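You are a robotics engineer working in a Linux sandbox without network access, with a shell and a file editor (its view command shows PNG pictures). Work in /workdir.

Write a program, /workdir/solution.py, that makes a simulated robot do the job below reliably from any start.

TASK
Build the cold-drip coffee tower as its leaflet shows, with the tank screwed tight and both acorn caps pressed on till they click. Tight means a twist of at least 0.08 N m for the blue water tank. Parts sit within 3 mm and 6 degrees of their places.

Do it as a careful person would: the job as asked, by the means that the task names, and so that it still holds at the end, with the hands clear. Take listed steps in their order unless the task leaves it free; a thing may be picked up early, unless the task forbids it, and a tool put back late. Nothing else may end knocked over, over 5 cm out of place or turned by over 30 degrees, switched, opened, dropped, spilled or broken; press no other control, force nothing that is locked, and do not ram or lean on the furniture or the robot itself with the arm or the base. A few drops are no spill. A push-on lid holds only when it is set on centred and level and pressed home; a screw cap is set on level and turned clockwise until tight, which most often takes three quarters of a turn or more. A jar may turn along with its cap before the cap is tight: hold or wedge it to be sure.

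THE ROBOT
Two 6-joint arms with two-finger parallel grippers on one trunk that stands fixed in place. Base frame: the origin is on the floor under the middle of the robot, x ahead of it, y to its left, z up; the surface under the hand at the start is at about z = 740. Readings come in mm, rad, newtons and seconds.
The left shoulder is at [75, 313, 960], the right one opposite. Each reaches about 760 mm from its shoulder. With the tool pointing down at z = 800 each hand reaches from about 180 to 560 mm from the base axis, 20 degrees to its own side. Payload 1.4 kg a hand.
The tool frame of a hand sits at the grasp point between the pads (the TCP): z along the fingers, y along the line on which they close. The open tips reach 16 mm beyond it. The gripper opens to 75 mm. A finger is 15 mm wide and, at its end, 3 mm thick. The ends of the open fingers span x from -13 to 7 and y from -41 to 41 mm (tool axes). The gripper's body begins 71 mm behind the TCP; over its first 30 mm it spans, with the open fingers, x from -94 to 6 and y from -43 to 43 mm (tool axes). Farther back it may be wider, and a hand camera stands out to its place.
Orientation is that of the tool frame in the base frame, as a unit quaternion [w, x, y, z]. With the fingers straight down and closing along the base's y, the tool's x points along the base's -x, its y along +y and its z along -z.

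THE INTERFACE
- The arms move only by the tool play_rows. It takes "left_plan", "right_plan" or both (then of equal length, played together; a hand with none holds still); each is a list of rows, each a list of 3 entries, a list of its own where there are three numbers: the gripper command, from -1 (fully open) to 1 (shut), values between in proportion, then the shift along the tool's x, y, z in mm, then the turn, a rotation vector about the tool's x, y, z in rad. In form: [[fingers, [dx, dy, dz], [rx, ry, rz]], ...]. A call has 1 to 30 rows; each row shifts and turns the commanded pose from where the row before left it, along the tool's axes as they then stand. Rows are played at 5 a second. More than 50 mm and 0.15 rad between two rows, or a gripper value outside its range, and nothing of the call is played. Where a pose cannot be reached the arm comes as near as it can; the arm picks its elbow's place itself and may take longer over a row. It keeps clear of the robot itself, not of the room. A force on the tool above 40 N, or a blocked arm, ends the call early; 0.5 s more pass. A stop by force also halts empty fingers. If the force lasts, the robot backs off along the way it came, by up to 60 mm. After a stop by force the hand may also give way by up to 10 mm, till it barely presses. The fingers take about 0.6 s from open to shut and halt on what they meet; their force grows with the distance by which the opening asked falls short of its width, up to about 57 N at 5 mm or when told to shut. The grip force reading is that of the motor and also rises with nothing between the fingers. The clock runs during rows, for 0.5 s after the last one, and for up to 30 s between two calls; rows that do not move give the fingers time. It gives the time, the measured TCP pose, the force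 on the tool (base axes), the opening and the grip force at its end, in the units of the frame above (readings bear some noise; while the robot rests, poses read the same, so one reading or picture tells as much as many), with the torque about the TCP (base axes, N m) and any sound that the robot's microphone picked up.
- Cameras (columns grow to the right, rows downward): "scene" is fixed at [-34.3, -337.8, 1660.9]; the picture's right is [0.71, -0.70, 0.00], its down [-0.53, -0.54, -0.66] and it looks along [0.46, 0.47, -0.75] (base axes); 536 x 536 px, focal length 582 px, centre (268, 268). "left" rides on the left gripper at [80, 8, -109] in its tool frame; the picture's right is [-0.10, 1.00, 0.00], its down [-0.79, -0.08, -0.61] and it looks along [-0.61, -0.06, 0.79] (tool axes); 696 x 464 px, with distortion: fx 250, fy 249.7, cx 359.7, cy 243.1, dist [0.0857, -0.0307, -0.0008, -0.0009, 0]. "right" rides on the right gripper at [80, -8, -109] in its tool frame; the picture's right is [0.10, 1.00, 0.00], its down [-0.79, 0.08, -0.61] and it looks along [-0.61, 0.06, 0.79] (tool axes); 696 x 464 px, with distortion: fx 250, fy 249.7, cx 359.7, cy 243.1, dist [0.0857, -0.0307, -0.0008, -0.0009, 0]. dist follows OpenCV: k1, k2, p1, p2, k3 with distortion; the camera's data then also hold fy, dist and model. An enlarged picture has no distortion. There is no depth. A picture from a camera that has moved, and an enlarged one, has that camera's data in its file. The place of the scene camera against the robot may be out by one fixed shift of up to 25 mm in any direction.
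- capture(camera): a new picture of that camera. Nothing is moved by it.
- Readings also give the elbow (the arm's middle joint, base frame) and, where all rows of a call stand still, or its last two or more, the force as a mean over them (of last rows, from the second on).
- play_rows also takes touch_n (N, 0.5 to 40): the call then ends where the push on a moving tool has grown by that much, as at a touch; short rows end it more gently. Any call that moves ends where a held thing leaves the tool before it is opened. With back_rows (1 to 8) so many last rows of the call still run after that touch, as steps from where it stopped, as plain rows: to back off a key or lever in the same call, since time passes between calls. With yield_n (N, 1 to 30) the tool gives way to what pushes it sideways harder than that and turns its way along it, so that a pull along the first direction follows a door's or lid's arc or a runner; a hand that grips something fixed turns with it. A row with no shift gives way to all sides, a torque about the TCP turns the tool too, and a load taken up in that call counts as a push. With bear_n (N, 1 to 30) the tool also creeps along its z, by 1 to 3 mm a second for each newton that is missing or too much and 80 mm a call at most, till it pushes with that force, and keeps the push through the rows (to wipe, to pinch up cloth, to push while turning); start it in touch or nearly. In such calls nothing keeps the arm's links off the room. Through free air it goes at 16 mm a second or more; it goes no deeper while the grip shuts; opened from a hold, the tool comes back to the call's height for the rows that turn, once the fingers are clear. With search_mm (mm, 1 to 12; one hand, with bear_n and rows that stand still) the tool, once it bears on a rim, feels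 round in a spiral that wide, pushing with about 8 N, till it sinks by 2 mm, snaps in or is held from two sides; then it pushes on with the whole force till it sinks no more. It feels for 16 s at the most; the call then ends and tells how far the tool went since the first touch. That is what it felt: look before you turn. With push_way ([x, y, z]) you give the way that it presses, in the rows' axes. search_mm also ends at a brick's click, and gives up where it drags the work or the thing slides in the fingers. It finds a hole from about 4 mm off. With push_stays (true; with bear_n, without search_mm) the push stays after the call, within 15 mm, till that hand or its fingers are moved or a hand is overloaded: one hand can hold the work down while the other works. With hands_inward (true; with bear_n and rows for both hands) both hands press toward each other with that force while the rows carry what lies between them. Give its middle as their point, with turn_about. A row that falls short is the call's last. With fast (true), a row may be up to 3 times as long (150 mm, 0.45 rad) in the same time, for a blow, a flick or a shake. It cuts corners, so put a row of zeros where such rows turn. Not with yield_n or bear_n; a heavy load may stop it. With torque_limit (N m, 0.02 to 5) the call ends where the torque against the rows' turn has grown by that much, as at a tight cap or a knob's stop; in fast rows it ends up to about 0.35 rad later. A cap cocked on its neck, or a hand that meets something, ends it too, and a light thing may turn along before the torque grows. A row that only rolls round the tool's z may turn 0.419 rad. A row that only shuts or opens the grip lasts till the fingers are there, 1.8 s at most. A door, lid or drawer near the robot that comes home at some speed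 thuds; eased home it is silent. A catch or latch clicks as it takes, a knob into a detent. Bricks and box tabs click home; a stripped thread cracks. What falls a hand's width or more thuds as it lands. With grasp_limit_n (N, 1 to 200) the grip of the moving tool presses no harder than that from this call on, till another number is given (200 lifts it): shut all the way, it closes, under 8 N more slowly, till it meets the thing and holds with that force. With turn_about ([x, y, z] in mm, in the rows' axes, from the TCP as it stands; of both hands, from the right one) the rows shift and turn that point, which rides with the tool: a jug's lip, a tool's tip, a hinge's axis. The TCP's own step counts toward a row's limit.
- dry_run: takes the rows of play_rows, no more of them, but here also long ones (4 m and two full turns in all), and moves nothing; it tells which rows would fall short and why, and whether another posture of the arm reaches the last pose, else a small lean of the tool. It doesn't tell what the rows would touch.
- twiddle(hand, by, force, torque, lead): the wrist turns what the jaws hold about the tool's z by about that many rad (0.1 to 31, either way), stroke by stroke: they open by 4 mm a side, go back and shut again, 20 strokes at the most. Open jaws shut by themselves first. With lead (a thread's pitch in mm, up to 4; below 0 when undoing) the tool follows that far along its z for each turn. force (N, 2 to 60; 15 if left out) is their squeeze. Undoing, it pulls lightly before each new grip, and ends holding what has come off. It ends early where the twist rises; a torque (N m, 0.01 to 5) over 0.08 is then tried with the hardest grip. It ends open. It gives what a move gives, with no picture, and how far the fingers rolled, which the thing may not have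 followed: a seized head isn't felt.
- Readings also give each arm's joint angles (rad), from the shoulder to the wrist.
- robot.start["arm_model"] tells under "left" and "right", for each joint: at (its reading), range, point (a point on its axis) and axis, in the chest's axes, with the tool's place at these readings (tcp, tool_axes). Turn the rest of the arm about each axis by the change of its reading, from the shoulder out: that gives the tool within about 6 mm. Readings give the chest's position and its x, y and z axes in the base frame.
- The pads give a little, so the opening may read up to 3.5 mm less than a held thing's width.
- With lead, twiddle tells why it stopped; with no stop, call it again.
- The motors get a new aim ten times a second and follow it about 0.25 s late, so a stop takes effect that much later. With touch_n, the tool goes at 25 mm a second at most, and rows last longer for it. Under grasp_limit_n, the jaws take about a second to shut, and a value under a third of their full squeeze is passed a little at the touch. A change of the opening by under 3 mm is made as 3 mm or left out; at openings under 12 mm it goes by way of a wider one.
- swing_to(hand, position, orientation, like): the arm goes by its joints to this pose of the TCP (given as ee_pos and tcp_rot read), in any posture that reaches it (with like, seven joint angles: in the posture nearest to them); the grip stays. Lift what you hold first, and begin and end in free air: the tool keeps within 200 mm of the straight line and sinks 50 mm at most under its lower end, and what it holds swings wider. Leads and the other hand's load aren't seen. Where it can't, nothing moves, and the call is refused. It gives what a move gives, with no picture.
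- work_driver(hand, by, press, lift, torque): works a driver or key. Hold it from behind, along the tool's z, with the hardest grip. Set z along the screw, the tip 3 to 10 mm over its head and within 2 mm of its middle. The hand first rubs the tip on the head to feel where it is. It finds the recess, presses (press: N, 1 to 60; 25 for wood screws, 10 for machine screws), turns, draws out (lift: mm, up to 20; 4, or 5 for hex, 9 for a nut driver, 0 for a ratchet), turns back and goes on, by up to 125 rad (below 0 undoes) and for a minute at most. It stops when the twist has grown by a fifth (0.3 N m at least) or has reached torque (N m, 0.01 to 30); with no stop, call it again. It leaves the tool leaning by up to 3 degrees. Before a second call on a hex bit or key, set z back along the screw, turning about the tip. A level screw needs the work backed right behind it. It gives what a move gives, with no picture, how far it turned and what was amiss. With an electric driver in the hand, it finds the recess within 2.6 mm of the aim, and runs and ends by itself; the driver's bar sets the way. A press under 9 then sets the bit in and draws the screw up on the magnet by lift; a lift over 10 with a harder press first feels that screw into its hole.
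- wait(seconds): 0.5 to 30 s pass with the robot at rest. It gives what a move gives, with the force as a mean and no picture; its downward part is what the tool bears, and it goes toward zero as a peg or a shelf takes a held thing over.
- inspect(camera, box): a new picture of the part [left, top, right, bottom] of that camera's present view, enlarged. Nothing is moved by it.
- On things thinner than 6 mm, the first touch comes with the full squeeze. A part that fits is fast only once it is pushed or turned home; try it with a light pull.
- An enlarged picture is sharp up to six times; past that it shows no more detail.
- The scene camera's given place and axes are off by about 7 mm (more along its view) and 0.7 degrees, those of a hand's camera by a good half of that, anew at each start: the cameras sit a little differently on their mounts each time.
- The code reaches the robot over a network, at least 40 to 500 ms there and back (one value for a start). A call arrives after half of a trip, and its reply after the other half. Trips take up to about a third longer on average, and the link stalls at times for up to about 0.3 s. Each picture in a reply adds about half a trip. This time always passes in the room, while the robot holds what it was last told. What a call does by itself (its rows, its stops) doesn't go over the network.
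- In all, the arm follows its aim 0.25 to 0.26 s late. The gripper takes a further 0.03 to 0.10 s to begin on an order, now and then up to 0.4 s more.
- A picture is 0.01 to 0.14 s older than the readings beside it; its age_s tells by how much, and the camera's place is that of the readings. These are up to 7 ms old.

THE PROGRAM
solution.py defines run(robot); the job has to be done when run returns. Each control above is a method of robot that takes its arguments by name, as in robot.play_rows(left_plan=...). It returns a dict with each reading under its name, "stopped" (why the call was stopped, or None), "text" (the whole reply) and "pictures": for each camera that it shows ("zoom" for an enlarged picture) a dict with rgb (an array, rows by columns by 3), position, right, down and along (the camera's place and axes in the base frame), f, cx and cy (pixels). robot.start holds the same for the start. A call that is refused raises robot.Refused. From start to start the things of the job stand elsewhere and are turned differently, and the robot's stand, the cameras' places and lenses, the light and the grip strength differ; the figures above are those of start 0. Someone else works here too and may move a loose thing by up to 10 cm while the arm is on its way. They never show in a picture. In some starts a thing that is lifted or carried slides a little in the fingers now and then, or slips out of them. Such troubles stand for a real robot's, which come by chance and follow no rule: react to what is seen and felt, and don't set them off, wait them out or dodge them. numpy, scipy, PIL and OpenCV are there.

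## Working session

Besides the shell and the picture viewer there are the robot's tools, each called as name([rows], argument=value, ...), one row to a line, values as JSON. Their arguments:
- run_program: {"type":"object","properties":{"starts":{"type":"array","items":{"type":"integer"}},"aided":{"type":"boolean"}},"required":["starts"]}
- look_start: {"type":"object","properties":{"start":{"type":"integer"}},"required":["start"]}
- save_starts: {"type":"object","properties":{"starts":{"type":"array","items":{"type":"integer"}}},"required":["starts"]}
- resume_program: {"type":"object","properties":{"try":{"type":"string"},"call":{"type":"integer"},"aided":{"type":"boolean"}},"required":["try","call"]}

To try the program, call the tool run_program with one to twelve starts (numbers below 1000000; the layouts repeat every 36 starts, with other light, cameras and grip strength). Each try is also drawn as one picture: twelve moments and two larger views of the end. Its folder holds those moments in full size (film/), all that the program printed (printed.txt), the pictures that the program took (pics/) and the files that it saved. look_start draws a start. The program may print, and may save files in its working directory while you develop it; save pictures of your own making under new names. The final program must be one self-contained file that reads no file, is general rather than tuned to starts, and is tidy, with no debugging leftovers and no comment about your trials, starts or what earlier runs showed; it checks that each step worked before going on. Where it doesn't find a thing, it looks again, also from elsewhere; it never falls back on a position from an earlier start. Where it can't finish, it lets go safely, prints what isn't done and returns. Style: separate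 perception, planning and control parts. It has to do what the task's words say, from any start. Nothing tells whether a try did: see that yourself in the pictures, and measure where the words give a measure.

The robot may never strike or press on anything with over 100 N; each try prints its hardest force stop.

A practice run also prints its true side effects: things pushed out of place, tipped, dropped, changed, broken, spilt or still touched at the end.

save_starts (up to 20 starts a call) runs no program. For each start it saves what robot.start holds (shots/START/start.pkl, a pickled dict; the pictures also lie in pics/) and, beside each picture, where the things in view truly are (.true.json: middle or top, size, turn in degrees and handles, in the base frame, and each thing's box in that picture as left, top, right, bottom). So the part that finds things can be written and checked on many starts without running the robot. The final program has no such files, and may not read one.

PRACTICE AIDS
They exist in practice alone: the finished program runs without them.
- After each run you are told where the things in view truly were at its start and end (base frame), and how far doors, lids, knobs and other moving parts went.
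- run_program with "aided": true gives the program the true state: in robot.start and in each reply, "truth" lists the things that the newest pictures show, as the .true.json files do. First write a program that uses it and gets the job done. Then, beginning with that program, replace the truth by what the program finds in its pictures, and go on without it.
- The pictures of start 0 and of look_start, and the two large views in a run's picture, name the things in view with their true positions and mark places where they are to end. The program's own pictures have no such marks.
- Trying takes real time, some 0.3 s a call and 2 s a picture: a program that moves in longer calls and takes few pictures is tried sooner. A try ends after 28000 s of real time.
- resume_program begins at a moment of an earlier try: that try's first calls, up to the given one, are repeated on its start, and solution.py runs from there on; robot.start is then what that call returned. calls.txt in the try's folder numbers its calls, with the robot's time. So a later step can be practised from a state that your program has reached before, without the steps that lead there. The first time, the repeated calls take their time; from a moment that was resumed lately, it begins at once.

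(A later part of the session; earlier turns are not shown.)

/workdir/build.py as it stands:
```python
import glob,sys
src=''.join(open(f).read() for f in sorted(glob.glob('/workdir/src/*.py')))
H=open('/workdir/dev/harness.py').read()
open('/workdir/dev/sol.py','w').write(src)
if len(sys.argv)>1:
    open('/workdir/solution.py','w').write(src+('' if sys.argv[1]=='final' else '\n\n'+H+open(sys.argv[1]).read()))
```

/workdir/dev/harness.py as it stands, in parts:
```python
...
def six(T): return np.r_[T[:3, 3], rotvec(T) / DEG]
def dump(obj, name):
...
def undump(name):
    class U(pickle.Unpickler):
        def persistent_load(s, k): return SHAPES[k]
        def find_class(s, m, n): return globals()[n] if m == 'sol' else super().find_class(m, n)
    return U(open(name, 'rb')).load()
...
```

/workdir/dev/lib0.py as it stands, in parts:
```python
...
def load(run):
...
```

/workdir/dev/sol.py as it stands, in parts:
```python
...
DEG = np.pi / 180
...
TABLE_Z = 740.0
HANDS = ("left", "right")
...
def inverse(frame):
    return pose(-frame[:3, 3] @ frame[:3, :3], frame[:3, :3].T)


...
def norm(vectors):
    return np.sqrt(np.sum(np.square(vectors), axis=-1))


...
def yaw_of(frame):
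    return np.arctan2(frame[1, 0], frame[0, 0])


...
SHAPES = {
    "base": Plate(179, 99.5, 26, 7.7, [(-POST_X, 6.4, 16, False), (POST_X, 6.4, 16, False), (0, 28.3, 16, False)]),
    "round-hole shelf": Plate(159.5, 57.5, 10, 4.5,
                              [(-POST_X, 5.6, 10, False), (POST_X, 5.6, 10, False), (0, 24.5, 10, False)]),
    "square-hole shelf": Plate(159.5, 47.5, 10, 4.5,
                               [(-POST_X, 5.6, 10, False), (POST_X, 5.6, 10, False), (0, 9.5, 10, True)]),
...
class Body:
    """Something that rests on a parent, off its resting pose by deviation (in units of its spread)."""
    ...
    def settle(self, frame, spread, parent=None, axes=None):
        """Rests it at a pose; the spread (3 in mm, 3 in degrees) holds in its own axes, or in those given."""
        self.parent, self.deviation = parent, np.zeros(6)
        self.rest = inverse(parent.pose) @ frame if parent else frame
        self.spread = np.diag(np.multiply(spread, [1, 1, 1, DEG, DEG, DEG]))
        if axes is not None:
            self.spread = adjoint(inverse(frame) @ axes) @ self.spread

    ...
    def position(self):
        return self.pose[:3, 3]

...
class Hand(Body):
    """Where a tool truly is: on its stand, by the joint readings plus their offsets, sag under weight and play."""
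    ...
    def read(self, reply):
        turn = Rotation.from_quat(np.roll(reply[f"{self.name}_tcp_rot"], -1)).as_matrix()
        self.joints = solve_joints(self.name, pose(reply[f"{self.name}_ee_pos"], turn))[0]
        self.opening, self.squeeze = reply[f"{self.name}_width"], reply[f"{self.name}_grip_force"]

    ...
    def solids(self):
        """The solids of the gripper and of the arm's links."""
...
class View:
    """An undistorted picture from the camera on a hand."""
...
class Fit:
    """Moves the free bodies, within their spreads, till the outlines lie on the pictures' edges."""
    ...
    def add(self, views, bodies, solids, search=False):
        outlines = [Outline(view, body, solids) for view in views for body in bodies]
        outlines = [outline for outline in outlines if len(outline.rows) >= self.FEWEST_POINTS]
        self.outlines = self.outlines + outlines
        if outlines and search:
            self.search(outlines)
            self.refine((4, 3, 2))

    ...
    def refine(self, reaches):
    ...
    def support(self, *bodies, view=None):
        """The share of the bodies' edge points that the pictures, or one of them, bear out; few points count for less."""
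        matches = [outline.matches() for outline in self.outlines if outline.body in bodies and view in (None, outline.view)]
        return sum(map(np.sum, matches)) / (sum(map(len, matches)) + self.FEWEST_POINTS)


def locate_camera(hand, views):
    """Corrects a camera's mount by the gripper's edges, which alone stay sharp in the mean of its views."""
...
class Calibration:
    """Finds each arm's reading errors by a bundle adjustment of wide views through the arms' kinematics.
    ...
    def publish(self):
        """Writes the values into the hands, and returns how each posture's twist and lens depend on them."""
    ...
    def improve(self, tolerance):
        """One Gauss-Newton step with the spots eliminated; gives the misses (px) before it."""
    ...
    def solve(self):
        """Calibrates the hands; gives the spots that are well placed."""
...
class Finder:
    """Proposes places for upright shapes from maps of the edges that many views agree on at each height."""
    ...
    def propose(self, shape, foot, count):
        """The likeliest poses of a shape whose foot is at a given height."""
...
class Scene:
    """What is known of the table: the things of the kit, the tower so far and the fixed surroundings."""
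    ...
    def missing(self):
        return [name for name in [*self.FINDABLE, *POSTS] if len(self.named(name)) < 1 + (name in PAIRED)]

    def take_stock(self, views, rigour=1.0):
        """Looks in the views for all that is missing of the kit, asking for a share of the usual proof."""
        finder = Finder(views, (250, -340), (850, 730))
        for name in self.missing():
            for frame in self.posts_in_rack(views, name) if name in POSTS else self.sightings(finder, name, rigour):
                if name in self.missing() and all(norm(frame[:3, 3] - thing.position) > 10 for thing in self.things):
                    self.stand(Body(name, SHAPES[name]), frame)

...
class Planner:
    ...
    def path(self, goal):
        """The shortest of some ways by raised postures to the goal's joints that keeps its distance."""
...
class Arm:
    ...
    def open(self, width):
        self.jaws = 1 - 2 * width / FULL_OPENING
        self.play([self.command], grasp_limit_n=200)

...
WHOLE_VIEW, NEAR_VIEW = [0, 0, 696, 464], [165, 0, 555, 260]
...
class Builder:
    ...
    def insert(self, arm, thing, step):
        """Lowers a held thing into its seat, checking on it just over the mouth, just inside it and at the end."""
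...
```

```bash
cd /workdir && cat dev/t11.py && cat dev/variants.txt && cat dev/harness.py | head -150 && ls runs | tail -30 && df -h /workdir | tail -1
```

```text
def job():
    import fcntl
    with open('/workdir/dev/variants.txt', 'r+') as f:
        fcntl.flock(f, fcntl.LOCK_EX); lines = f.read().split('\n'); f.seek(0); f.truncate(); f.write('\n'.join(lines[1:]))
    return eval('dict(%s)' % lines[0])
BEDS = {'52': ('053_start52', 123, 876), '54': ('053_start54', 132, 970)}
class Boom(Exception): pass
def run(robot):
    real = sys.stdout; V = job(); B = begin_at(robot, *BEDS[os.getcwd().split('start')[-1]]); S = B.scene; arm = B.arms['left']
    DEV['truth'] = robot.start['truth']; step = DEV['step'] = ('tank', 0); tank = S.tower[step]; rng = np.random.default_rng(V.get('seed', 0))
    state = dict(i=-1, T=DEV['truth'], geo=None); off = np.zeros(3)
    def say(*a): print(*a); print(*a, file=real)
    def geo():
        v = np.array(truth('valve')['centre']); rim = np.r_[v[:2] + off[:2], tank.position[2] + 60.7]
        return apply(inverse(arm.hand.pose), rim), np.arccos(-arm.hand.pose[2, 2]) / DEG, np.arcsin(arm.hand.pose[2, 1]) / DEG
    def chk(label):
        A, C = state['T'], DEV['truth']; state['T'] = C
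        j = max(abs((p['yaw'] - q['yaw'] + 180) % 360 - 180) for p, q in zip(A, C) if 'post' not in p['name']), max(norm(np.subtract(p['centre'], q['centre'])) for p, q in zip(A, C))
        g = geo(); print('G', state['i'], label, g[0], '%.0f %.1f' % g[1:], '%d/%d' % j)
        if j[0] > 6 or j[1] > 12 or B.sounds:
            say('JOLT', state['i'], label, '%d/%d' % j, *B.sounds, 'rim', state['geo'][0], 'tilt %.0f lean %.1f' % state['geo'][1:])
            if j[1] > 12 or B.sounds or truth('square')['tilt'] > 2: raise Boom
        state['geo'] = g
    state['geo'] = geo()
    try:
        arm.nudge(rng.uniform(-1, 1, 3), PINCH, arm.hand.pose); arm.shut(4); arm.open(75); chk('first'); B.look_at_tower(arm, tank, step)
        off = tank.position - truth('valve')['centre']; head = bearing('left', tank.position) + V.get('head', -10) * DEG
        def target(tilt, below, px, pz, dh, lean):
            v = np.array(truth('valve')['centre']); rim = np.r_[v[:2] + off[:2], tank.position[2] + 60.7]
            return pose(rim - below * UP, (head + dh * DEG) * UP) @ pose(turn=(lean * DEG, 0, 0)) @ tool_pose((0, 0, 0), tilt * DEG, 0) @ pose((-px, 0, -pz))
        h0 = np.arctan2(arm.hand.pose[1, 2], arm.hand.pose[0, 2])
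        arm.trace([turned(arm.hand.pose, a * UP, tank.position) for a in np.linspace(0, head - h0, 10)], Arm.BRISK)
        for i, g in enumerate(V['grips']):
            state['i'] = (i, g); tool = target(*g)
            if arm.hand.joints_for(tool)[1] < 0.03 or Planner(S, arm.hand, [tank]).crowding(tool, 75, []) > 3: say('skip', g); continue
            arm.steer(tool, PINCH, 1.0, 2.0, tries=4); chk('steer')
            arm.shut(V.get('squeeze', 15)); chk('shut')
            if not arm.grips(56.1): say('NO GRIP', i); break
            if V.get('harsh'):
                a = rng.uniform(0, 7); d = np.array([5 * np.cos(a), 5 * np.sin(a), rng.uniform(-6, 1)]) * V['harsh']
                goal = shifted(turned(tool, -rng.uniform(0, V.get('turn', 0)) * DEG * UP, tank.position), d)
                arm.play([arm.command + arm.hand.joints_for(goal)[0] - arm.hand.joints_for(tool)[0]]); chk('move')
            arm.open(75); chk('open')
        else: say('NONE in', i + 1)
    except Boom: pass
    except Exception as e: fail(); say('EXC', state['i'], str(e)[-130:-80], state['geo'])
# appended to the program in development
import sys, os, pickle, time, traceback
sys.path.insert(0, '/workdir/dev')
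import lib0
cv2.setNumThreads(1)
np.set_printoptions(precision=1, suppress=True, linewidth=220)
DEV = dict(n=0, calls=0, t=0.0)
class Rec(lib0.Rec):
    def _put(s, name, kw, r):
        DEV['calls'] += name != 'start'; DEV['t'] = r.get('time_s', DEV['t'])
        if r.get('truth'): DEV['truth'] = r['truth']
        extra = [l for l in r.get('text', '').split('\n') if l and not l.startswith(('left', 'right', 'chest', 'time', 'head'))]
        if name not in ('inspect', 'start', 'capture') and (extra or r.get('stopped')): print('   TEXT', DEV['calls'], r.get('stopped'), extra)
        super()._put(name, kw, r)
def overlay(view, outlines):
    im = np.ascontiguousarray(view.image[..., ::-1])
    for o in outlines:
        if o.view is view:
            for a, k in zip(o.project()[0], o.matches()):
                if np.all(np.abs(a) < 5000): cv2.circle(im, (int(a[0]*16), int(a[1]*16)), 14, (0,255,0) if k else (0,0,255), -1, cv2.LINE_AA, 4)
    return im[::-1, ::-1]
def six(T): return np.r_[T[:3, 3], rotvec(T) / DEG]
def dump(obj, name):
    import types
    mod = sys.modules.setdefault('sol', types.ModuleType('sol'))
    for k, v in list(globals().items()):
        if isinstance(v, type) and v.__module__ in (__name__, 'sol'): v.__module__ = 'sol'; setattr(mod, k, v)
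    class P(pickle.Pickler):
        def persistent_id(s, o):
            if isinstance(o, (Lathe, Plate)): return next((k for k, v in SHAPES.items() if v is o), None)
    with open(name, 'wb') as f: P(f).dump(obj)
def undump(name):
    class U(pickle.Unpickler):
        def persistent_load(s, k): return SHAPES[k]
        def find_class(s, m, n): return globals()[n] if m == 'sol' else super().find_class(m, n)
    return U(open(name, 'rb')).load()
def wrap(cls, name):
    def deco(f):
        old = getattr(cls, name); setattr(cls, name, lambda *a, **k: f(old, *a, **k))
    return deco
@wrap(Eyes, 'close_up')
def _(old, self, *a, **k):
    v = old(self, *a, **k); DEV.setdefault('views', []).append((v, DEV['calls'])); return v
@wrap(Eyes, 'look')
def _(old, self, hands, points, groups, *a, **k):
    DEV['n'] += 1; DEV['views'] = []; t = time.process_time(); thing = groups[-1][-1]; before = thing.pose
    dump((self.scene, hands, points, groups), 'L/%03d.pkl' % DEV['n'])
    fit = old(self, hands, points, groups, *a, **k)
    line = '  look %d c%d t%.0f cpu%.1f %s sup %.2f moved %s' % (DEV['n'], DEV['calls'], DEV['t'], time.process_time() - t, thing.name[:7], fit.support(thing), np.r_[thing.position - before[:3, 3], rotvec(thing.pose @ inverse(before)) / DEG])
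    if len(groups) > 1:
        line += ' tower ' + ' '.join('%d' % (100 * fit.support(b)) for b in groups[0])
        if DEV.get('step'): line += ' off seat %s tilt %.1f' % (thing.position - self.scene.seat(*DEV['step'])[0][:3, 3], tilt_of(thing.pose) / DEG)
    line += ' hand ' + ' '.join('%.1f' % norm(h.deviation) for h in hands)
    print(line)
    cv2.imwrite('L/%03d.jpg' % DEV['n'], np.hstack([cv2.resize(overlay(v, fit.outlines), (696, 464)) for v, _ in DEV['views']]))
    pickle.dump([(c, v.nominal_focal, v.centre) for v, c in DEV['views']], open('L/%03d.views' % DEV['n'], 'wb'))
    return fit
@wrap(Arm, 'steer')
def _(old, self, tool, point, *a, **k):
    c = DEV['calls']; r = old(self, tool, point, *a, **k)
    print('   steer', DEV['calls'] - c, r, apply(self.hand.pose, point) - apply(tool, point), 'rot', rotvec(self.hand.pose @ inverse(tool)) / DEG); return r
@wrap(Arm, 'lower')
def _(old, self, tool, point, *a, **k):
    c = DEV['calls']; DEV['trail'] = []; r = old(self, tool, point, *a, **k)
    print('   lower', DEV['calls'] - c, r, ' '.join('%.1f,%.1f,%.1f' % tuple(-m) for m in DEV['trail'] + [self.miss(tool, point)]), 'rot', rotvec(self.hand.pose @ inverse(tool)) / DEG); return r
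@wrap(Arm, 'correction')
def _(old, self, shift, point, tool):
    DEV.setdefault('trail', []).append(self.miss(tool, point)); return old(self, shift, point, tool)
@wrap(Builder, 'stroke')
def _(old, self, arm, tool, foot, span, near, idle):
    DEV['tw'] = []; i = np.median(idle[-20:] or [0.1]); r = old(self, arm, tool, foot, span, near, idle)
    print('   twists c%d span %.0f idle %.0f' % (DEV['calls'], span / DEG, 100 * i), *DEV['tw'], r, *self.sounds); return r
@wrap(Arm, 'twist')
def _(old, self):
    r = old(self); s, b = (truth('square'), truth('base')) if 'truth' in DEV else (None, None)
    DEV['tw'].append('%.0f' % (100 * r) + ('/%d' % ((s['yaw'] - b['yaw'] + 90) % 180 - 90) if s and b else '')); return r
@wrap(Builder, 'build')
def _(old, self, step):
    DEV['step'] = step; print('STEP', step)
    try: r = old(self, step)
    except Exception: fail(); raise
    checkpoint(self, STEPS.index(step)); return r
@wrap(Builder, 'survey')
def _(old, self):
    try: r = old(self)
    except Exception: fail(); raise
    checkpoint(self, 'survey'); return r
@wrap(Builder, 'press_home')
def _(old, self, arm, *a, **k):
    DEV['trail'] = []; r = old(self, arm, *a, **k)
    print('   press', bool(self.sounds), 3 * len(DEV['trail']), 'N', self.sounds, ' '.join('%.1f,%.1f,%.1f' % tuple(-m) for m in DEV['trail'][1:])); return r
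@wrap(Arm, 'call')
def _(old, self, *a, **k):
    self.robot.tag = dict(h=self.hand.name, before=self.command, where=[f.name for f in traceback.extract_stack()[-14:] if f.name not in ('_', '<lambda>')]); return old(self, *a, **k)
@wrap(Arm, 'shut')
def _(old, self, *a, **k):
    p = self.hand.pose; r = old(self, *a, **k); T = self.hand.pose
    print('   shut', self.hand.name, self.hand.opening, 'tilt %.0f head %.0f' % (np.arccos(-T[2,2]) / DEG, np.arctan2(T[1,2], T[0,2]) / DEG), 'hand moved', six(inverse(p) @ T)); return r
def begin(robot, state=None):
    sys.stdout = open('out.txt', 'w', buffering=1); os.makedirs('L', exist_ok=True)
    robot = Rec(robot); B = Builder(robot)
    if state:
        scene, arms, B.left_by, B.taken_at = undump(state); B.hands = scene.hands; B.scene = B.eyes.scene = scene
        for n, arm in B.arms.items():
            arm.hand, arm.hands = B.hands[n], list(B.hands.values()); arm.command, arm.jaws, arm.in_step = arms[n]
    return B
def checkpoint(B, name):
    dump((B.scene, {n: (a.command, a.jaws, a.in_step) for n, a in B.arms.items()}, B.left_by, B.taken_at), 'L/state_%s.pkl' % name); print('CHECKPOINT', name, 'call', DEV['calls'], 't', DEV['t'], 'cpu %.0f' % time.process_time(), 'rss', __import__('resource').getrusage(0).ru_maxrss // 1024, time.strftime('%H:%M'))
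def fail():
    e = sys.exc_info()[1]; print('FAIL', repr(e), [(f.name, f.lineno) for f in traceback.extract_tb(e.__traceback__) if f.name not in ('_', '<lambda>')])
def begin_at(robot, run, look, call, hand='left', jaws=1.0):
    robot.start['pictures'] = {h: robot.capture(camera=h)['pictures'][h] for h in HANDS}
    B = begin(robot); L = lib0.load('/workdir/runs/' + run)
    scene = undump('/workdir/runs/%s/L/%03d.pkl' % (run, look))[0]; B.hands = scene.hands; B.scene = B.eyes.scene = scene
    for n, arm in B.arms.items():
        arm.hand, arm.hands = B.hands[n], list(B.hands.values()); arm.hand.read(robot.start)
        arm.command = next((e['tag']['before'] for e in L[call + 1:] if e['name'] != 'inspect' and e['tag']['h'] == n), arm.hand.joints)
    B.arms[hand].jaws = jaws
    return B
def truth(name): return next((t for t in DEV['truth'] if name in t['name']), None)
049_start7
050_start14
050_start17
050_start7
051_start1
051_start13
051_start14
051_start17
051_start2
051_start4
051_start5
051_start7
051_start8
051_start9
052_start9
053_start36
053_start39
053_start42
053_start46
053_start48
053_start51
053_start52
053_start54
053_start55
053_start83
054_start52
055_start54
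056_start54
057_start54
058_start54
/dev/vda        252G  6.2G   75G   8% /
```

```bash
cd /workdir && cat dev/surv.py | head -60; cat dev/resweep.py | head -40; ls runs/053_start83 runs/053_start83/L | head -30; grep -v "^   " runs/053_start83/out.txt | head -20 | cut -c1-250
```

```text
import sys,re,os,glob; sys.path.insert(0,'/workdir/dev')
exec(open('/workdir/dev/sol.py').read()); exec(open('/workdir/dev/harness.py').read())
for d in sorted(glob.glob('/workdir/runs/%s'%sys.argv[1])):
    L=lib0.load(d);S=undump(d+'/L/state_survey.pkl')[0];T={}
    for e in L[:62]:
        for t in e['r'].get('truth',[]) or []: T[(t['name'],*t['centre'])]=t
    out=[]
    for b in S.things:
        c=[np.subtract(b.position[:2],t['centre'][:2]) for t in T.values() if b.name.split()[0] in t['name']]
        if c: out.append('%s %.0f,%.0f'%(b.name[:3],*min(c,key=norm)))
    print(d.split('/')[-1],*out)
    print('    ',*['%s off %s lens %.3f'%(n,h.offsets/DEG,h.lens) for n,h in S.hands.items()])
import sys,re,os,glob; sys.path.insert(0,'/workdir/dev')
exec(open('/workdir/dev/sol.py').read()); exec(open('/workdir/dev/harness.py').read())
d='/workdir/runs/'+sys.argv[1];L=lib0.load(d);scene,hands,_,groups=undump(d+'/L/%03d.pkl'%int(sys.argv[2]));t=groups[-1][-1];scene.forget(t);views=[]
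for h in scene.hands.values(): h.deviation=np.zeros(6)
for e in L[int(sys.argv[3]):]:
    if 'left_ee_pos' in e['r']:
        for h in scene.hands.values(): h.read(e['r'])
    if e['name']=='inspect':
        if views and views[-1].hand.name=='right' and e['kw']['camera']=='left': break
        p=e['r']['pictures']['zoom'];views.append(View(dict(p,rgb=cv2.imread(p['file'])[...,::-1]),copy.copy(scene.hands[e['kw']['camera']])));scene.place_camera(views[-1])
print(*['%s%.1f'%(v.hand.name[0],norm(v.hand.deviation)) for v in views])
F=Finder(views,(250,-340),(850,730))
for fr in F.propose(t.shape,TABLE_Z+scene.FINDABLE[t.name][0],4)+[t.pose]:
    s,p=scene.examine(views,t.name,fr,3);print(fr[:2,3],round(yaw_of(fr)/DEG),'%.2f'%s,p[:2,3])
runs/053_start83:
L
calls.txt
film
film.png
log.pkl
out.txt
pics
printed.txt
solution.py

runs/053_start83/L:
Trying again: not found: two-pin post, socket post.
Trying again: not found: two-pin post, socket post.
Trying again: not found: two-pin post, socket post.
Trying again: not found: two-pin post, socket post.
FAIL Setback('not found: two-pin post, socket post') [('survey', 1651), ('persist', 2000), ('persist', 1996), ('seek', 1672)]
Stopped: not found: two-pin post, socket post.
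Not done: cork pad, carafe, funnel, two-pin post, two-pin post, round-hole shelf, collar, cup, filter, dish, socket post, socket post, square-hole shelf, acorn cap, acorn cap, valve, tank, lid.
```

```bash
cd /workdir && python3 build.py && cat dev/lib0.py | head -60; cat > dev/resurvey.py <<'EOF'
import sys,re,os,glob; sys.path.insert(0,'/workdir/dev')
exec(open('/workdir/dev/sol.py').read()); exec(open('/workdir/dev/harness.py').read())
def survey_views(name):
    d='/workdir/runs/'+name; cache='/workdir/dev/cache_%s.pkl'%name
    if os.path.exists(cache): return undump(cache)
    L=lib0.load(d); st=L[0]['r']
    hands={n:Hand(n,st) for n in HANDS}; wide,near=[],[]
    for e in L[1:]:
        if 'left_ee_pos' in e['r']:
            for h in hands.values(): h.read(e['r'])
        if e['name']=='inspect':
            n=e['kw']['camera'];p=e['r']['pictures']['zoom']
            if e['kw']['box']==WHOLE_VIEW: posture=copy.copy(hands[n])
            (wide if e['kw']['box']==WHOLE_VIEW else near).append(View(dict(p,rgb=cv2.imread(p['file'])[...,::-1]),posture))
            if len(near) in (10,20) and len(wide)==len(near): locate_camera(hands[n],wide[-10:])
            if len(near)==20: break
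    Calibration(list(hands.values()),wide).solve()
    dump((hands,near),cache); return hands,near
if __name__=='__main__':
  for name in sys.argv[1:]:
    hands,near=survey_views(name); S=Scene(hands); old=Scene.examine; log=[]
    def ex(self,views,n,frame,doubt):
        r=old(self,views,n,frame,doubt); log.append((n,r[0],r[1])); return r
    Scene.examine=ex; S.take_stock(near); Scene.examine=old
    print(name,S.missing())
    for n,s,p in log:
        if 'post' in n or n=='rack': print('  ',n,'%.2f'%s,p[:3,3],'%.0f'%(yaw_of(p)/DEG))
    T={}
    for e in lib0.load('/workdir/runs/'+name)[:62]:
        for t in e['r'].get('truth',[]) or []: T[(t['name'],*t['centre'])]=t
    for t in T.values():
        if 'post' in t['name'] or 'rack' in t['name']: print('  true',t['name'],t['centre'],t['yaw'])
EOF
python3 dev/resurvey.py 053_start83 053_start48 2>&1 | head -50
```

```text
import numpy as np, pickle, time
from scipy.spatial.transform import Rotation as Rot
np.set_printoptions(precision=3,suppress=True,linewidth=200)
SIDE={'left':1,'right':-1}
def rv(v): return Rot.from_rotvec(v).as_matrix()
def vr(R): return Rot.from_matrix(R).as_rotvec()
def pose(R,t):
    T=np.eye(4);T[:3,:3]=R;T[:3,3]=t;return T
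def inv(T): return pose(T[:3,:3].T,-T[:3,:3].T@T[:3,3])
R0=np.array([[0,0,1.],[0,1,0],[-1,0,0]])
LO=np.array([-2.583,-1.535,0.035,-1.535,0.035,-2.059]);HI=np.array([3.019,2.059,3.054,1.535,3.106,2.059])
def fk(hand,q):
    s=SIDE[hand]
    a=q[1]+q[2];b=a+q[3]
    r=20+264*np.sin(q[1])+245*np.sin(a)-60*np.cos(a)+74.05*np.sin(b)
    z=264*np.cos(q[1])+245*np.cos(a)+60*np.sin(a)+74.05*np.cos(b)
    Y=rv([0,0,-s*q[0]])
    R=Y@rv([0,b-np.pi/2,0])@rv([0,0,s*(q[4]-np.pi/2)])@rv([-s*q[5],0,0])@R0
    return pose(R,np.array([60,300*s,960])+Y@[r,0,z]+R@[44,0,166.3])
def ik(hand,T):
    s=SIDE[hand];R=T[:3,:3]
    W=T[:3,3]-R@[44,0,166.3]-[60,300*s,960]
    yaw=np.arctan2(W[1],W[0])
    M=rv([0,0,-yaw])@R@R0.T
    p,y,x=Rot.from_matrix(M).as_euler('YZX')
    b=p+np.pi/2
    r=np.hypot(W[0],W[1])-20-74.05*np.sin(b);z=W[2]-74.05*np.cos(b)
    L=np.hypot(245,60);d=np.hypot(r,z)
    c=(d*d-264**2-L*L)/(2*264*L)
    if abs(c)>1: return None
    e=np.arccos(c)
    q2=np.arctan2(r,z)-np.arctan2(L*np.sin(e),264+L*c)
    q3=e+np.arctan2(60,245)
    q=np.array([-s*yaw,q2,q3,b-q2-q3,np.pi/2+s*y,-s*x])
    if (q<LO).any() or (q>HI).any(): return None
    return q
def tool(p,tilt=0,az=0,roll=0):
    t,a,r=np.radians([tilt,az,roll])
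    return pose(rv([0,0,a])@rv([0,-t,0])@np.diag([-1.,1,-1])@rv([0,0,r]),p)
def readpose(r,h):
    q=r[h+'_tcp_rot'];return pose(Rot.from_quat(list(q[1:])+[q[0]]).as_matrix(),r[h+'_ee_pos'])
def readq(r,h): return np.delete(r[h+'_joint angles'],2)
def campose(p): return pose(np.array([p['right'],p['down'],p['along']]).T,p['position'])
class Rec:
    def __init__(s,robot):
        s._r=robot;s.start=robot.start;s.Refused=robot.Refused;s.f=open('log.pkl','wb');s.tag=None
        s._put('start',{},robot.start)
    def _put(s,name,kw,r):
        r=dict(r);r['pictures']={c:{k:v for k,v in p.items() if k!='rgb'} for c,p in r.get('pictures',{}).items()}
        pickle.dump(dict(name=name,kw=kw,r=r,tag=s.tag),s.f);s.f.flush()
    def __getattr__(s,name):
        def f(**kw):
            r=getattr(s._r,name)(**kw);s._put(name,kw,r);return r
        return f
def load(run):
    import glob
    out=[]
    with open(run+'/log.pkl','rb') as f:
        while True:
            try: out.append(pickle.load(f))
053_start83 ['rack', 'block', 'dish', 'valve', 'tank', 'lid', 'acorn cap', 'two-pin post', 'socket post']
   rack 0.51 [630.5  58.8 740. ] 87
   rack 0.48 [631.   51.7 740. ] 87
   rack 0.49 [632.   71.4 740. ] 87
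  true two-pin post [639.0, 147.0, 809.0] -93.0
  true two-pin post [636.0, 87.0, 809.0] -93.0
  true socket post [632.0, 27.0, 798.0] -93.0
  true socket post [629.0, -33.0, 798.0] -93.0
053_start48 ['base', 'rack', 'block', 'dish', 'valve', 'tank', 'acorn cap', 'two-pin post', 'socket post']
   rack 0.38 [692.5 -53.7 740. ] 106
   rack 0.24 [642.1 -69.7 740. ] 106
   rack 0.36 [487.6 460.4 740. ] 102
  true two-pin post [671.0, 31.0, 809.0] -73.0
  true two-pin post [689.0, -27.0, 809.0] -73.0
  true socket post [706.0, -84.0, 798.0] -73.0
  true socket post [723.0, -141.0, 798.0] -73.0
```

```bash
cd /workdir && cat src/42_calibration.py; cat dev/calv.py | head -40
```

```text
def locate_camera(hand, views):
    """Corrects a camera's mount by the gripper's edges, which alone stay sharp in the mean of its views."""
    mean = copy.copy(views[0])
    mean.image, mean.hand = np.rint(sum(view.image.astype(np.float32) for view in views) / len(views)).astype(np.uint8), hand
    gripper = Body("gripper", Wire(np.multiply(GRIPPER_EDGES, [1, SIDE[hand.name], 1])))
    gripper.settle(hand.pose, (3.5, 3.5, 3.5, 0.3, 0.3, 0.3), hand)
    fit = Fit([gripper])
    fit.add([mean], [gripper], [], search=True)
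    fit.refine((3, 2, 2))
    if fit.support(gripper) > 0.7:
        hand.mount = inverse(gripper.pose) @ hand.pose @ hand.mount


def feature_tracks(views):
    """Follows spots of texture through the views: for each sighting its view, its spot and its pixel."""
    sift = cv2.SIFT_create(1600, contrastThreshold=0.01, enable_precise_upscale=True)
    pixels, looks = [], []
    for view in views:
        spots, look = sift.detectAndCompute(cv2.cvtColor(view.image, cv2.COLOR_RGB2GRAY), view.free_of_gripper())
        pixels.append(np.array([spot.pt for spot in spots]))
        looks.append(np.sqrt(look / look.sum(axis=1, keepdims=True)))
    starts = np.cumsum([0] + [len(spots) for spots in pixels])
    links = []
    for a, b in itertools.combinations(range(len(views)), 2):
        unlike = 1 - looks[a] @ looks[b].T
        best, two = unlike.argmin(axis=1), np.partition(unlike, 1, axis=1)[:, :2]
        first = np.nonzero((two[:, 0] < 0.64 * two[:, 1]) & (two[:, 0] <= unlike.min(axis=0)[best]))[0]
        if len(first) >= 20:
            agree = cv2.findEssentialMat(views[a].rays(pixels[a][first])[:, :2], views[b].rays(pixels[b][best[first]])[:, :2],
                                         np.eye(3), cv2.USAC_MAGSAC, 0.999, 0.7 / views[a].focal)[1]
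            if agree is not None and agree.sum() >= 15:
                links.append(np.c_[starts[a] + first, starts[b] + best[first]][agree.ravel() > 0])
    links = np.vstack(links).T
    labels = connected_components(coo_matrix((np.ones(links.shape[1]), links), (starts[-1],) * 2), directed=False)[1]
    kept = np.bincount(labels)[labels] >= 3
    view_of = np.repeat(np.arange(len(views)), np.diff(starts))
    return view_of[kept], np.unique(labels[kept], return_inverse=True)[1], np.vstack(pixels)[kept]


def summed(index, values, count):
    """Sums the values that share an index."""
    picker = coo_matrix((np.ones(len(index)), (index, np.arange(len(index)))), (count, len(index)))
    return (picker @ values.reshape(len(index), -1)).reshape(count, *values.shape[1:])


class Calibration:
    """Finds each arm's reading errors by a bundle adjustment of wide views through the arms' kinematics.

    Unknown for a hand: joint offsets, sags, its stand, the camera's turn about the TCP and its focal length.
    Unknown for a view: the joints' play. A spot is a direction and a nearness as seen from MIDDLE.
    What ties all this to the base frame is that a tool pointing down is read at nearly its true place.
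    """
    SPREAD = np.r_[np.array([1, 1, 1, 3, 2, 3, 0, 0.3, 0.3, 0.8, 1.5, 0.5]) * DEG, 30, 30, 30,
                   np.array([0.3, 2, 1, 0.2, 0.2, 0.2]) * DEG, 0.001]
    USUAL_SAG = np.array([0, 1.1, 0.2, 3.0, 7.6, 0.5]) * DEG
    DOWNWARD_AT = [(300, 250, 980), (400, 300, 850), (400, 150, 780), (500, 200, 780)]
    DOWNWARD_ERROR, DOWNWARD_SPREAD = np.array([1.0, 0.0, 1.7]), np.array([1.5, 3.5, 0.8])
    MIDDLE = np.array([300.0, 100.0, 1050.0])
    LEEWAY = 1.5  # how much more than their play the joints may be off in postures other than the views'

    def __init__(self, hands, views):
        self.hands, self.views, self.mounts = hands, views, [hand.mount for hand in hands]
        self.downward = []
        for hand, (x, y, z) in itertools.product(hands, self.DOWNWARD_AT):
            self.downward.append(copy.copy(hand))
            self.downward[-1].joints = solve_joints(hand.name, tool_pose((x, y * SIDE[hand.name], z), 0, 0))[0]
        self.postures = [view.hand for view in views] + self.downward
        self.values = np.zeros(len(hands) * len(self.SPREAD) + 6 * len(self.postures))
        self.view_of, self.spot_of, pixels = feature_tracks(views)
        self.rays = views[0].rays(pixels)
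        cameras = np.array([view.camera for view in views])[self.view_of]
        guesses = cameras[:, :3, 3] - self.MIDDLE + 700 * np.einsum("nij,nj->ni", cameras[:, :3, :3], unit(self.rays))
        self.spots = unit(summed(self.spot_of, np.c_[guesses / 1000, np.ones(len(guesses))], self.spot_of.max() + 1))

    def publish(self):
        """Writes the values into the hands, and returns how each posture's twist and lens depend on them."""
        size = len(self.SPREAD)
        basis = np.zeros((len(self.postures), 7, len(self.values)))
        for number, (hand, mount) in enumerate(zip(self.hands, self.mounts)):
            own = slice(number * size, (number + 1) * size)
            offsets, sag, shift, lean, turn, lens = np.split(self.values[own] * self.SPREAD, [6, 12, 15, 18, 21])
            found = dict(offsets=offsets, sag=sag + self.USUAL_SAG, stand=pose(shift, lean),
                         mount=pose(turn=turn) @ mount, lens=1 + lens[0])
            vars(hand).update(found, spread=np.diag(self.LEEWAY * Hand.PLAY))
            for index, posture in enumerate(self.postures):
                if posture.name == hand.name:
                    play = len(self.hands) * size + 6 * index + np.arange(6)
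                    vars(posture).update(found, deviation=self.values[play])
                    joints = posture.joint_twists()
                    basis[index, :, own] = self.SPREAD * block_diag(
                        np.c_[joints, joints * posture.levers(posture.joints), np.eye(6), adjoint(posture.pose)[:, 3:]], 1)
                    basis[index][:6, play] = posture.twists()
        return basis.reshape(-1, len(self.values))

    def downward_terms(self):
        """The normal equations (a matrix with its right side) that hold each downward tool near its reading."""
        terms = []
        for posture in self.downward:
            miss = forward(posture.name, posture.joints)[:3, 3] + self.DOWNWARD_ERROR - posture.position
            rows = np.c_[np.eye(3), np.cross(posture.position, np.eye(3)), np.zeros(3), miss] / self.DOWNWARD_SPREAD[:, None]
            terms.append(rows.T[:7] @ rows)
        return terms

    def improve(self, tolerance):
        """One Gauss-Newton step with the spots eliminated; gives the misses (px) before it."""
        basis, count = self.publish(), len(self.postures)
        cameras = np.array([view.camera for view in self.views])[self.view_of]
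        lenses = np.array([view.hand.lens for view in self.views])[self.view_of]
        eyes, spots = cameras[:, :3, 3], self.spots[self.spot_of]
        rays = unit(np.c_[self.rays[:, :2], lenses])
        seen = np.einsum("nij,nj->ni", cameras[:, :3, :3], rays)
        sight = spots[:, :3] + spots[:, 3:] * (self.MIDDLE - eyes) / 1000
        way = unit(sight)
        across = (np.eye(3) - way[:, :, None] * way[:, None]) / norm(sight)[:, None, None]
        by_spot = np.concatenate([across, across @ (self.MIDDLE - eyes)[..., None] / 1000], axis=2)
        by_shift = -across * spots[:, 3:, None] / 1000
        by_turn = np.cross(eyes[:, None], by_shift) + np.cross(np.eye(3), seen[:, None])
        by_lens = (seen * rays[:, 2:] - cameras[:, :3, 2]) * rays[:, 2:]
        misses = norm(seen - way) * self.views[0].focal
        weights = self.views[0].focal / max(0.4, tolerance / 2) / np.sqrt(1 + (misses / tolerance) ** 2)
        rows = np.concatenate([by_spot, by_shift, by_turn, by_lens[..., None], (seen - way)[..., None]], axis=2)
        rows *= weights[:, None, None]
        products = rows.transpose(0, 2, 1) @ rows
        of_spot = summed(self.spot_of, products[:, :4], len(self.spots))
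        of_view = np.vstack([summed(self.view_of, products[:, 4:11, 4:], len(self.views)), self.downward_terms()])
        mixed = summed(self.spot_of * count + self.view_of, products[:, 4:11, :4], len(self.spots) * count)
        mixed = mixed.reshape(len(self.spots), -1, 4)
        loose = np.linalg.inv(of_spot[..., :4] + np.eye(4) + 1e6 * self.spots[:, :, None] * self.spots[:, None])
        passed = mixed @ loose
        matrix = block_diag(*of_view[..., :7]) - np.tensordot(passed, mixed, axes=([0, 2], [0, 2]))
        pull = of_view[..., 7].ravel() - np.einsum("mij,mj->i", passed, of_spot[..., 11])
        step = np.linalg.solve(basis.T @ matrix @ basis + np.eye(len(self.values)), basis.T @ pull - self.values)
        self.values = self.values + step
        self.spots = unit(self.spots + np.einsum("mij,mj->mi", loose, of_spot[..., 11] - (basis @ step) @ mixed))
        return misses

    def solve(self):
        """Calibrates the hands; gives the spots that are well placed."""
        for tolerance in np.maximum(60 * 0.65 ** np.arange(20), 0.4):
            misses = self.improve(tolerance)
        self.publish()
        sure = (np.bincount(self.spot_of, misses < 0.7) >= 4) & (self.spots[:, 3] > 0.1)
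        return self.MIDDLE + 1000 * self.spots[sure, :3] / self.spots[sure, 3:]
import sys,re,os,glob; sys.path.insert(0,'/workdir/dev')
exec(open('/workdir/dev/sol.py').read()); exec(open('/workdir/dev/harness.py').read())
for d in sorted(glob.glob('/workdir/runs/%s'%sys.argv[1])):
    L=lib0.load(d);S=undump(d+'/L/state_survey.pkl')[0]
    print(d.split('/')[-1][4:],*['%s sag %s stand %s mount %s'%(n[0],h.sag[1:]/DEG,six(h.stand),six(h.mount@inverse(Hand(n,L[0]['r']).mount))) for n,h in S.hands.items() if n=='left'])
```

```bash
cd /workdir && cat > dev/recal.py <<'EOF'
import sys; sys.path.insert(0,'/workdir/dev')
exec(open('/workdir/dev/sol.py').read()); exec(open('/workdir/dev/harness.py').read())
def load_views(name):
    L=lib0.load('/workdir/runs/'+name); st=L[0]['r']
    hands={n:Hand(n,st) for n in HANDS}; wide,near=[],[]
    for e in L[1:]:
        if 'left_ee_pos' in e['r']:
            for h in hands.values(): h.read(e['r'])
        if e['name']=='inspect':
            n=e['kw']['camera'];p=e['r']['pictures']['zoom']
            if e['kw']['box']==WHOLE_VIEW: posture=copy.copy(hands[n])
            (wide if e['kw']['box']==WHOLE_VIEW else near).append(View(dict(p,rgb=cv2.imread(p['file'])[...,::-1]),posture))
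            if len(near) in (10,20) and len(wide)==len(near): locate_camera(hands[n],wide[-10:])
            if len(near)==20: break
    return L,hands,wide,near
if __name__=='__main__':
  for name in sys.argv[1:]:
    L,hands,wide,near=load_views(name)
    C=Calibration(list(hands.values()),wide);C.solve();m=C.improve(0.4);C.publish()
    print(name,'inliers',np.bincount(C.view_of,m<0.7).astype(int),'of',np.bincount(C.view_of))
    both=[(np.bincount(C.spot_of,(m<0.7)&s)>0) for s in (C.view_of<10,C.view_of>=10)]; print('  shared',(both[0]&both[1]).sum(), 'dev',np.array([norm(v.hand.deviation) for v in wide]))
    for n,h in hands.items(): print('  ',n,'off',h.offsets/DEG,'sag',h.sag/DEG,'stand',six(h.stand),'mount',six(h.mount@inverse(Hand(n,L[0]['r']).mount)),'%.4f'%h.lens)
EOF
python3 dev/recal.py 053_start83 053_start48 053_start39 2>&1 | head -30
```

```text
053_start83 inliers [ 88  49 147 104 152 191 157 131 123  43  93  77 116  64  80 129 183 123 207 241] of [118  59 184 128 188 226 189 149 157  51 108  93 151  94  95 171 220 142 234 266]
  shared 329 dev [1.4 2.  1.3 1.9 1.5 0.9 1.7 1.2 1.9 1.7 1.5 1.  3.  2.9 1.9 2.4 2.3 2.9 2.5 2.4]
   left off [-0.1 -0.5  0.4 -2.6 -0.4  0.8] sag [0.  0.9 0.2 3.1 7.6 0.5] stand [-5.2  4.7  1.9  0.4 -0.1  0.1] mount [ 0.9 -1.3  0.7 -0.1 -0.1  0.1] 1.0003
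   right off [ 0.1 -1.3  2.5  3.8  1.2 -2.4] sag [0.  1.4 0.2 3.1 8.2 0.5] stand [48.  19.2 -1.7  0.3 -1.  -0.1] mount [-1.3  1.9  1.4  0.2  0.3 -0.2] 1.0007
053_start48 inliers [152  59 192 149 212 215 191 141 180  55  65  69 122  70  91 115 124 135 219 262] of [188  76 248 183 250 261 230 180 215  71  84  89 163 107 125 186 205 157 262 297]
  shared 398 dev [1.2 1.6 1.7 1.2 1.5 1.1 1.9 1.8 1.2 1.5 1.1 2.2 3.  1.7 1.9 3.9 3.9 2.5 2.1 1.7]
   left off [ 0.1 -0.8  0.6 -2.5  1.1  2. ] sag [0.  0.9 0.2 2.9 7.9 0.5] stand [-11.5  -0.3   4.2   0.1   0.3  -0.1] mount [2.6 0.  2.2 0.1 0.3 0. ] 1.0011
   right off [ 0.2 -1.3  3.3  1.2  1.2 -1.9] sag [0.  1.4 0.2 2.8 7.9 0.5] stand [30.9 24.4  8.9  0.7 -0.3 -0.2] mount [ 3.6 -1.   9.4 -0.5  0.5  0. ] 1.0007
053_start39 inliers [103  20 172 106 155 178 169  87 173  61  52  38  59  29  83 115 126 164 184 176] of [125  25 206 133 180 201 200 118 189  78  59  48  73  38 109 137 141 188 200 188]
  shared 257 dev [0.8 1.7 0.9 1.1 1.5 0.6 1.3 1.  1.3 1.5 1.1 1.3 1.2 1.1 1.  1.2 1.1 1.3 1.2 1.2]
   left off [ 0.  -0.4  0.1 -0.4 -1.3  1.4] sag [0.  1.1 0.2 3.2 7.6 0.5] stand [ 4.5  7.1 -0.2  0.1 -0.3 -0. ] mount [-2.  -3.4  7.2 -0.1  0.2  0.1] 1.0003
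   right off [ 0.1 -0.   0.1  0.1  0.3 -0.9] sag [0.  1.1 0.2 3.  7.7 0.5] stand [12.5  0.  -0.3 -0.  -0.7  0.2] mount [ 0.3  3.9  2.   0.1 -0.1 -0.1] 1.0000
```

```bash
cd /workdir && cat > dev/tablez.py <<'EOF'
import sys,glob; sys.path.insert(0,'/workdir/dev'); __name__='x'
exec(open('/workdir/dev/recal.py').read())
for name in sys.argv[1:]:
    L,hands,wide,near=load_views(name)
    C=Calibration(list(hands.values()),wide);sp=C.solve()
    t=sp[(abs(sp[:,2]-740)<8)&(sp[:,0]>220)&(sp[:,0]<900)&(abs(sp[:,1])<700)]
    A=np.c_[np.ones(len(t)),(t[:,:2]-(500,150))/1000];w=np.ones(len(t))
    for k in range(20): c=np.linalg.lstsq(A*w[:,None],(t[:,2]-740)*w,rcond=None)[0]; r=t[:,2]-740-A@c; w=1/(1+(r/1.0)**2)
    print(name,len(sp),len(t),(abs(r)<1).sum(),'plane',c,'hist',np.histogram(t[:,2]-740,np.arange(-8,9,2))[0], 'stands',*[six(h.stand)[:3] for h in hands.values()])
EOF
python3 dev/tablez.py 053_start{83,48,39,36,42,46,51,52,54,55} 051_start{1,2,4,5,7,8,9,13,14,17} 2>&1 | head -30
```

```text
053_start83 270 8 4 plane [ -3.8  66.1 -14.8] hist [0 0 0 0 2 0 1 5] stands [-5.1  4.6  1.9] [47.8 19.  -1.7]
053_start48 279 10 6 plane [  4.6 -17.2  14.5] hist [2 0 0 0 0 1 3 4] stands [-10.7  -0.4   4.1] [30.6 23.3  8.9]
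053_start39 266 11 6 plane [ 5.6 -7.3  0.1] hist [0 0 0 1 3 1 2 4] stands [ 4.5  7.1 -0.2] [12.5 -0.  -0.3]
053_start36 281 11 5 plane [ 3.4 -8.6  5.6] hist [0 0 0 2 2 3 2 2] stands [36.5  6.7 -3. ] [29.8 -8.4 -5.2]
053_start42 320 9 5 plane [  3.  -24.7  -0.8] hist [0 1 0 0 3 2 2 1] stands [19.1  1.6  0.1] [26.3 -4.1 -2.3]
053_start46 395 12 3 plane [  0.2  28.7 -10.9] hist [0 0 1 2 2 1 0 6] stands [-5.7  5.9  2.4] [25.6 -6.5 -1.5]
053_start51 332 10 5 plane [-44.4 314.9 -21.4] hist [0 1 0 1 1 3 1 3] stands [-0.7 -1.5  1.8] [10.4  4.1  0.4]
053_start52 329 5 4 plane [5.6 2.6 1.3] hist [0 0 1 0 0 0 3 1] stands [26.6  1.  -4. ] [-11.8  -8.7   2. ]
053_start54 236 14 7 plane [ 6.2  1.9 -1. ] hist [0 1 0 1 2 0 2 8] stands [24.2 -0.2 -2.1] [ 7.5  0.5 -0.7]
053_start55 366 8 3 plane [3.2 4.7 1.6] hist [0 0 1 0 1 3 0 3] stands [31.1  1.  -2.3] [ 3.5 -8.7 -1.5]
051_start1 384 16 7 plane [ 2.1 -3.8  3.3] hist [0 1 1 2 5 2 1 4] stands [17.2 -1.2 -1.6] [ 14.2 -11.   -0.4]
051_start2 352 8 4 plane [ 2.5 20.3 10.2] hist [0 0 1 1 1 0 1 4] stands [22.2  3.4  1.1] [18.6 -7.1 -0.6]
051_start4 383 17 8 plane [ 4.6 10.9  2.8] hist [0 0 1 1 0 4 3 8] stands [11.3 -3.1 -0.9] [ 8.5 -6.9 -1.6]
051_start5 340 9 4 plane [  4.4 -25.9   4.8] hist [0 0 1 1 2 1 0 4] stands [12.6  5.7 -0.4] [25.1  0.5 -3.2]
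051_start7 245 11 4 plane [  0.7 -12.5   2.3] hist [0 1 2 3 1 1 1 2] stands [14.1 -3.6 -0.3] [22.  -2.   0.1]
051_start8 258 9 6 plane [ 4.9 11.8 -1.7] hist [0 0 0 0 2 0 2 5] stands [1.9 0.9 2.2] [16.8 -3.9 -0.8]
051_start9 307 16 7 plane [  0.9  -8.7 -10.9] hist [0 0 3 2 3 3 0 5] stands [30.4 -4.6 -2.2] [13.3  2.3  0.7]
051_start13 356 27 10 plane [  0.6 -10.    4.4] hist [0 2 6 5 8 0 2 4] stands [ 1.8 -5.3  1.7] [-0.3 -2.7  0.2]
051_start14 425 10 5 plane [5.7 4.6 4.2] hist [0 0 0 0 0 1 4 5] stands [3.3 3.9 1.9] [ 1.7 -3.1  2.5]
051_start17 288 6 4 plane [  6.2 -22.1   7.1] hist [0 0 0 0 1 2 1 2] stands [ 4.9 -1.   1.9] [ 9.3 -0.6  0.5]
```

```bash
cd /workdir && ls runs/053_start48/pics | head -50 | tr '\n' ' '; python3 -c "
import cv2,glob,numpy as np
f=sorted(glob.glob('runs/053_start48/pics/*zoom*.png')+glob.glob('runs/053_start48/pics/*zoom*.jpg'))
ims=[cv2.imread(f[i])[::-1,::-1] for i in (6,7,30,31)]
cv2.imwrite('dev/v.jpg',np.vstack([np.hstack(ims[:2]),np.hstack(ims[2:])]))"
```

```text
000_left.json 000_left.png 000_right.json 000_right.png 000_scene.json 000_scene.png 003_zoom.json 003_zoom.png 004_zoom.json 004_zoom.png 007_zoom.json 007_zoom.png 008_zoom.json 008_zoom.png 011_zoom.json 011_zoom.png 012_zoom.json 012_zoom.png 014_zoom.json 014_zoom.png 015_zoom.json 015_zoom.png 018_zoom.json 018_zoom.png 019_zoom.json 019_zoom.png 022_zoom.json 022_zoom.png 023_zoom.json 023_zoom.png 025_zoom.json 025_zoom.png 026_zoom.json 026_zoom.png 029_zoom.json 029_zoom.png 030_zoom.json 030_zoom.png 032_zoom.json 032_zoom.png 034_zoom.json 034_zoom.png 036_zoom.json 036_zoom.png 037_zoom.json 037_zoom.png 040_zoom.json 040_zoom.png 041_zoom.json 041_zoom.png 
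```

```bash
cd /workdir && cat > dev/heights.py <<'EOF'
import sys,glob; sys.path.insert(0,'/workdir/dev'); __name__='x'
exec(open('/workdir/dev/resurvey.py').read())
for name in sys.argv[1:]:
    hands,near=survey_views(name); S=Scene(hands); F=Finder(near,(250,-340),(850,730)); out=[]
    for n in ('base','round-hole shelf','square-hole shelf','rack','funnel','collar','dish','lid'):
        foot=S.FINDABLE[n][0]; best=(0,)
        for fr in F.propose(SHAPES[n],TABLE_Z+foot,2):
            b=Body(n,SHAPES[n]); b.settle(fr,(3,3,4,0,0,2*isinstance(b.shape,Plate))); fit=Fit([b])
            for v in near: fit.add([v],[b],v.hand.solids()+[(b.shape,b.pose)])
            fit.refine((8,6,5,4,3,3,2)); best=max(best,(fit.support(b),b.position[2]-TABLE_Z-foot,*b.position[:2]))
        out.append('%s %.2f %+.1f'%(n[:3],*best[:2]))
    print(name,*out,sep='  ')
EOF
python3 dev/heights.py 053_start{83,48,39,36,42,46,51,52,54,55} > /tmp/h1.txt 2>&1 & python3 dev/heights.py 051_start{1,2,4,5,7,8,9,13,14,17} > /tmp/h2.txt 2>&1; wait; cat /tmp/h1.txt /tmp/h2.txt | head -30
```

```text
053_start83  bas 0.53 -0.1  rou 0.80 +0.7  squ 0.86 -0.1  rac 0.52 -0.8  fun 0.64 +1.4  col 0.57 +1.5  dis 0.38 +0.5  lid 0.44 +1.6
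053_start48  bas 0.37 -0.4  rou 0.74 +0.8  squ 0.77 -0.5  rac 0.41 -3.7  fun 0.68 +2.1  col 0.73 +1.9  dis 0.42 +1.3  lid 0.44 +0.4
053_start39  bas 0.83 -0.6  rou 0.78 -0.6  squ 0.83 -0.7  rac 0.71 +0.1  fun 0.77 -0.2  col 0.82 -0.2  dis 0.59 +0.1  lid 0.63 +0.1
053_start36  bas 0.75 -0.4  rou 0.79 -0.7  squ 0.81 -0.7  rac 0.55 -1.3  fun 0.72 +0.4  col 0.74 +0.2  dis 0.71 +0.4  lid 0.65 -0.6
053_start42  bas 0.79 -0.3  rou 0.78 -0.5  squ 0.82 -0.5  rac 0.77 -0.6  fun 0.71 -0.4  col 0.78 -0.2  dis 0.76 -0.1  lid 0.74 -0.5
053_start46  bas 0.79 -1.1  rou 0.81 -0.7  squ 0.83 -0.8  rac 0.69 -1.3  fun 0.72 -0.3  col 0.76 +0.0  dis 0.72 -0.5  lid 0.64 -0.9
053_start51  bas 0.80 -0.3  rou 0.84 +0.2  squ 0.86 +0.2  rac 0.79 -0.9  fun 0.80 +0.2  col 0.82 +0.1  dis 0.77 -0.1  lid 0.76 -0.7
053_start52  bas 0.79 -0.8  rou 0.81 -0.2  squ 0.84 -0.3  rac 0.79 -1.3  fun 0.77 -0.4  col 0.82 -0.5  dis 0.69 -0.5  lid 0.68 -1.0
053_start54  bas 0.84 -0.7  rou 0.84 -0.4  squ 0.85 -0.7  rac 0.74 -1.3  fun 0.77 +0.2  col 0.80 -0.2  dis 0.68 +0.2  lid 0.69 -1.0
053_start55  bas 0.83 -0.1  rou 0.82 -0.2  squ 0.86 +0.1  rac 0.82 -0.0  fun 0.80 -0.3  col 0.80 -0.3  dis 0.69 +0.2  lid 0.79 -0.7
051_start1  bas 0.84 -0.2  rou 0.73 -0.1  squ 0.72 -0.0  rac 0.74 -0.3  fun 0.77 -0.4  col 0.78 -0.4  dis 0.76 -0.3  lid 0.71 -0.8
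051_start2  bas 0.73 -0.7  rou 0.74 -0.6  squ 0.74 -0.7  rac 0.71 -1.3  fun 0.68 +0.1  col 0.70 +0.2  dis 0.62 -0.3  lid 0.65 -0.5
051_start4  bas 0.78 -0.3  rou 0.78 -0.5  squ 0.82 -0.9  rac 0.68 -1.3  fun 0.67 +0.1  col 0.75 +0.4  dis 0.74 +0.7  lid 0.69 +0.5
051_start5  bas 0.81 -1.0  rou 0.82 -0.9  squ 0.86 -1.1  rac 0.76 -1.2  fun 0.71 -0.4  col 0.79 -0.1  dis 0.71 +0.2  lid 0.72 -0.5
051_start7  bas 0.82 -0.5  rou 0.84 -0.6  squ 0.88 -0.8  rac 0.60 -1.0  fun 0.79 -0.4  col 0.78 -0.1  dis 0.76 -0.0  lid 0.79 -0.5
051_start8  bas 0.87 -0.6  rou 0.82 -0.7  squ 0.84 -0.8  rac 0.71 -1.1  fun 0.79 -0.3  col 0.77 -0.2  dis 0.80 -0.2  lid 0.79 -1.0
051_start9  bas 0.45 -0.4  rou 0.65 -1.0  squ 0.71 -1.4  rac 0.61 -2.6  fun 0.52 -0.7  col 0.54 +0.7  dis 0.56 +0.9  lid 0.65 -1.2
051_start13  bas 0.86 -0.5  rou 0.84 -0.7  squ 0.87 -0.9  rac 0.82 -1.0  fun 0.73 -0.2  col 0.77 +0.0  dis 0.81 -0.3  lid 0.81 -0.9
051_start14  bas 0.81 -0.6  rou 0.78 -0.5  squ 0.84 -0.5  rac 0.76 -1.1  fun 0.78 -0.2  col 0.79 -0.2  dis 0.73 -0.8  lid 0.73 -0.9
051_start17  bas 0.73 -1.0  rou 0.80 -1.3  squ 0.78 -1.8  rac 0.77 -1.7  fun 0.70 -0.5  col 0.73 -0.2  dis 0.72 -0.0  lid 0.73 -0.5
```

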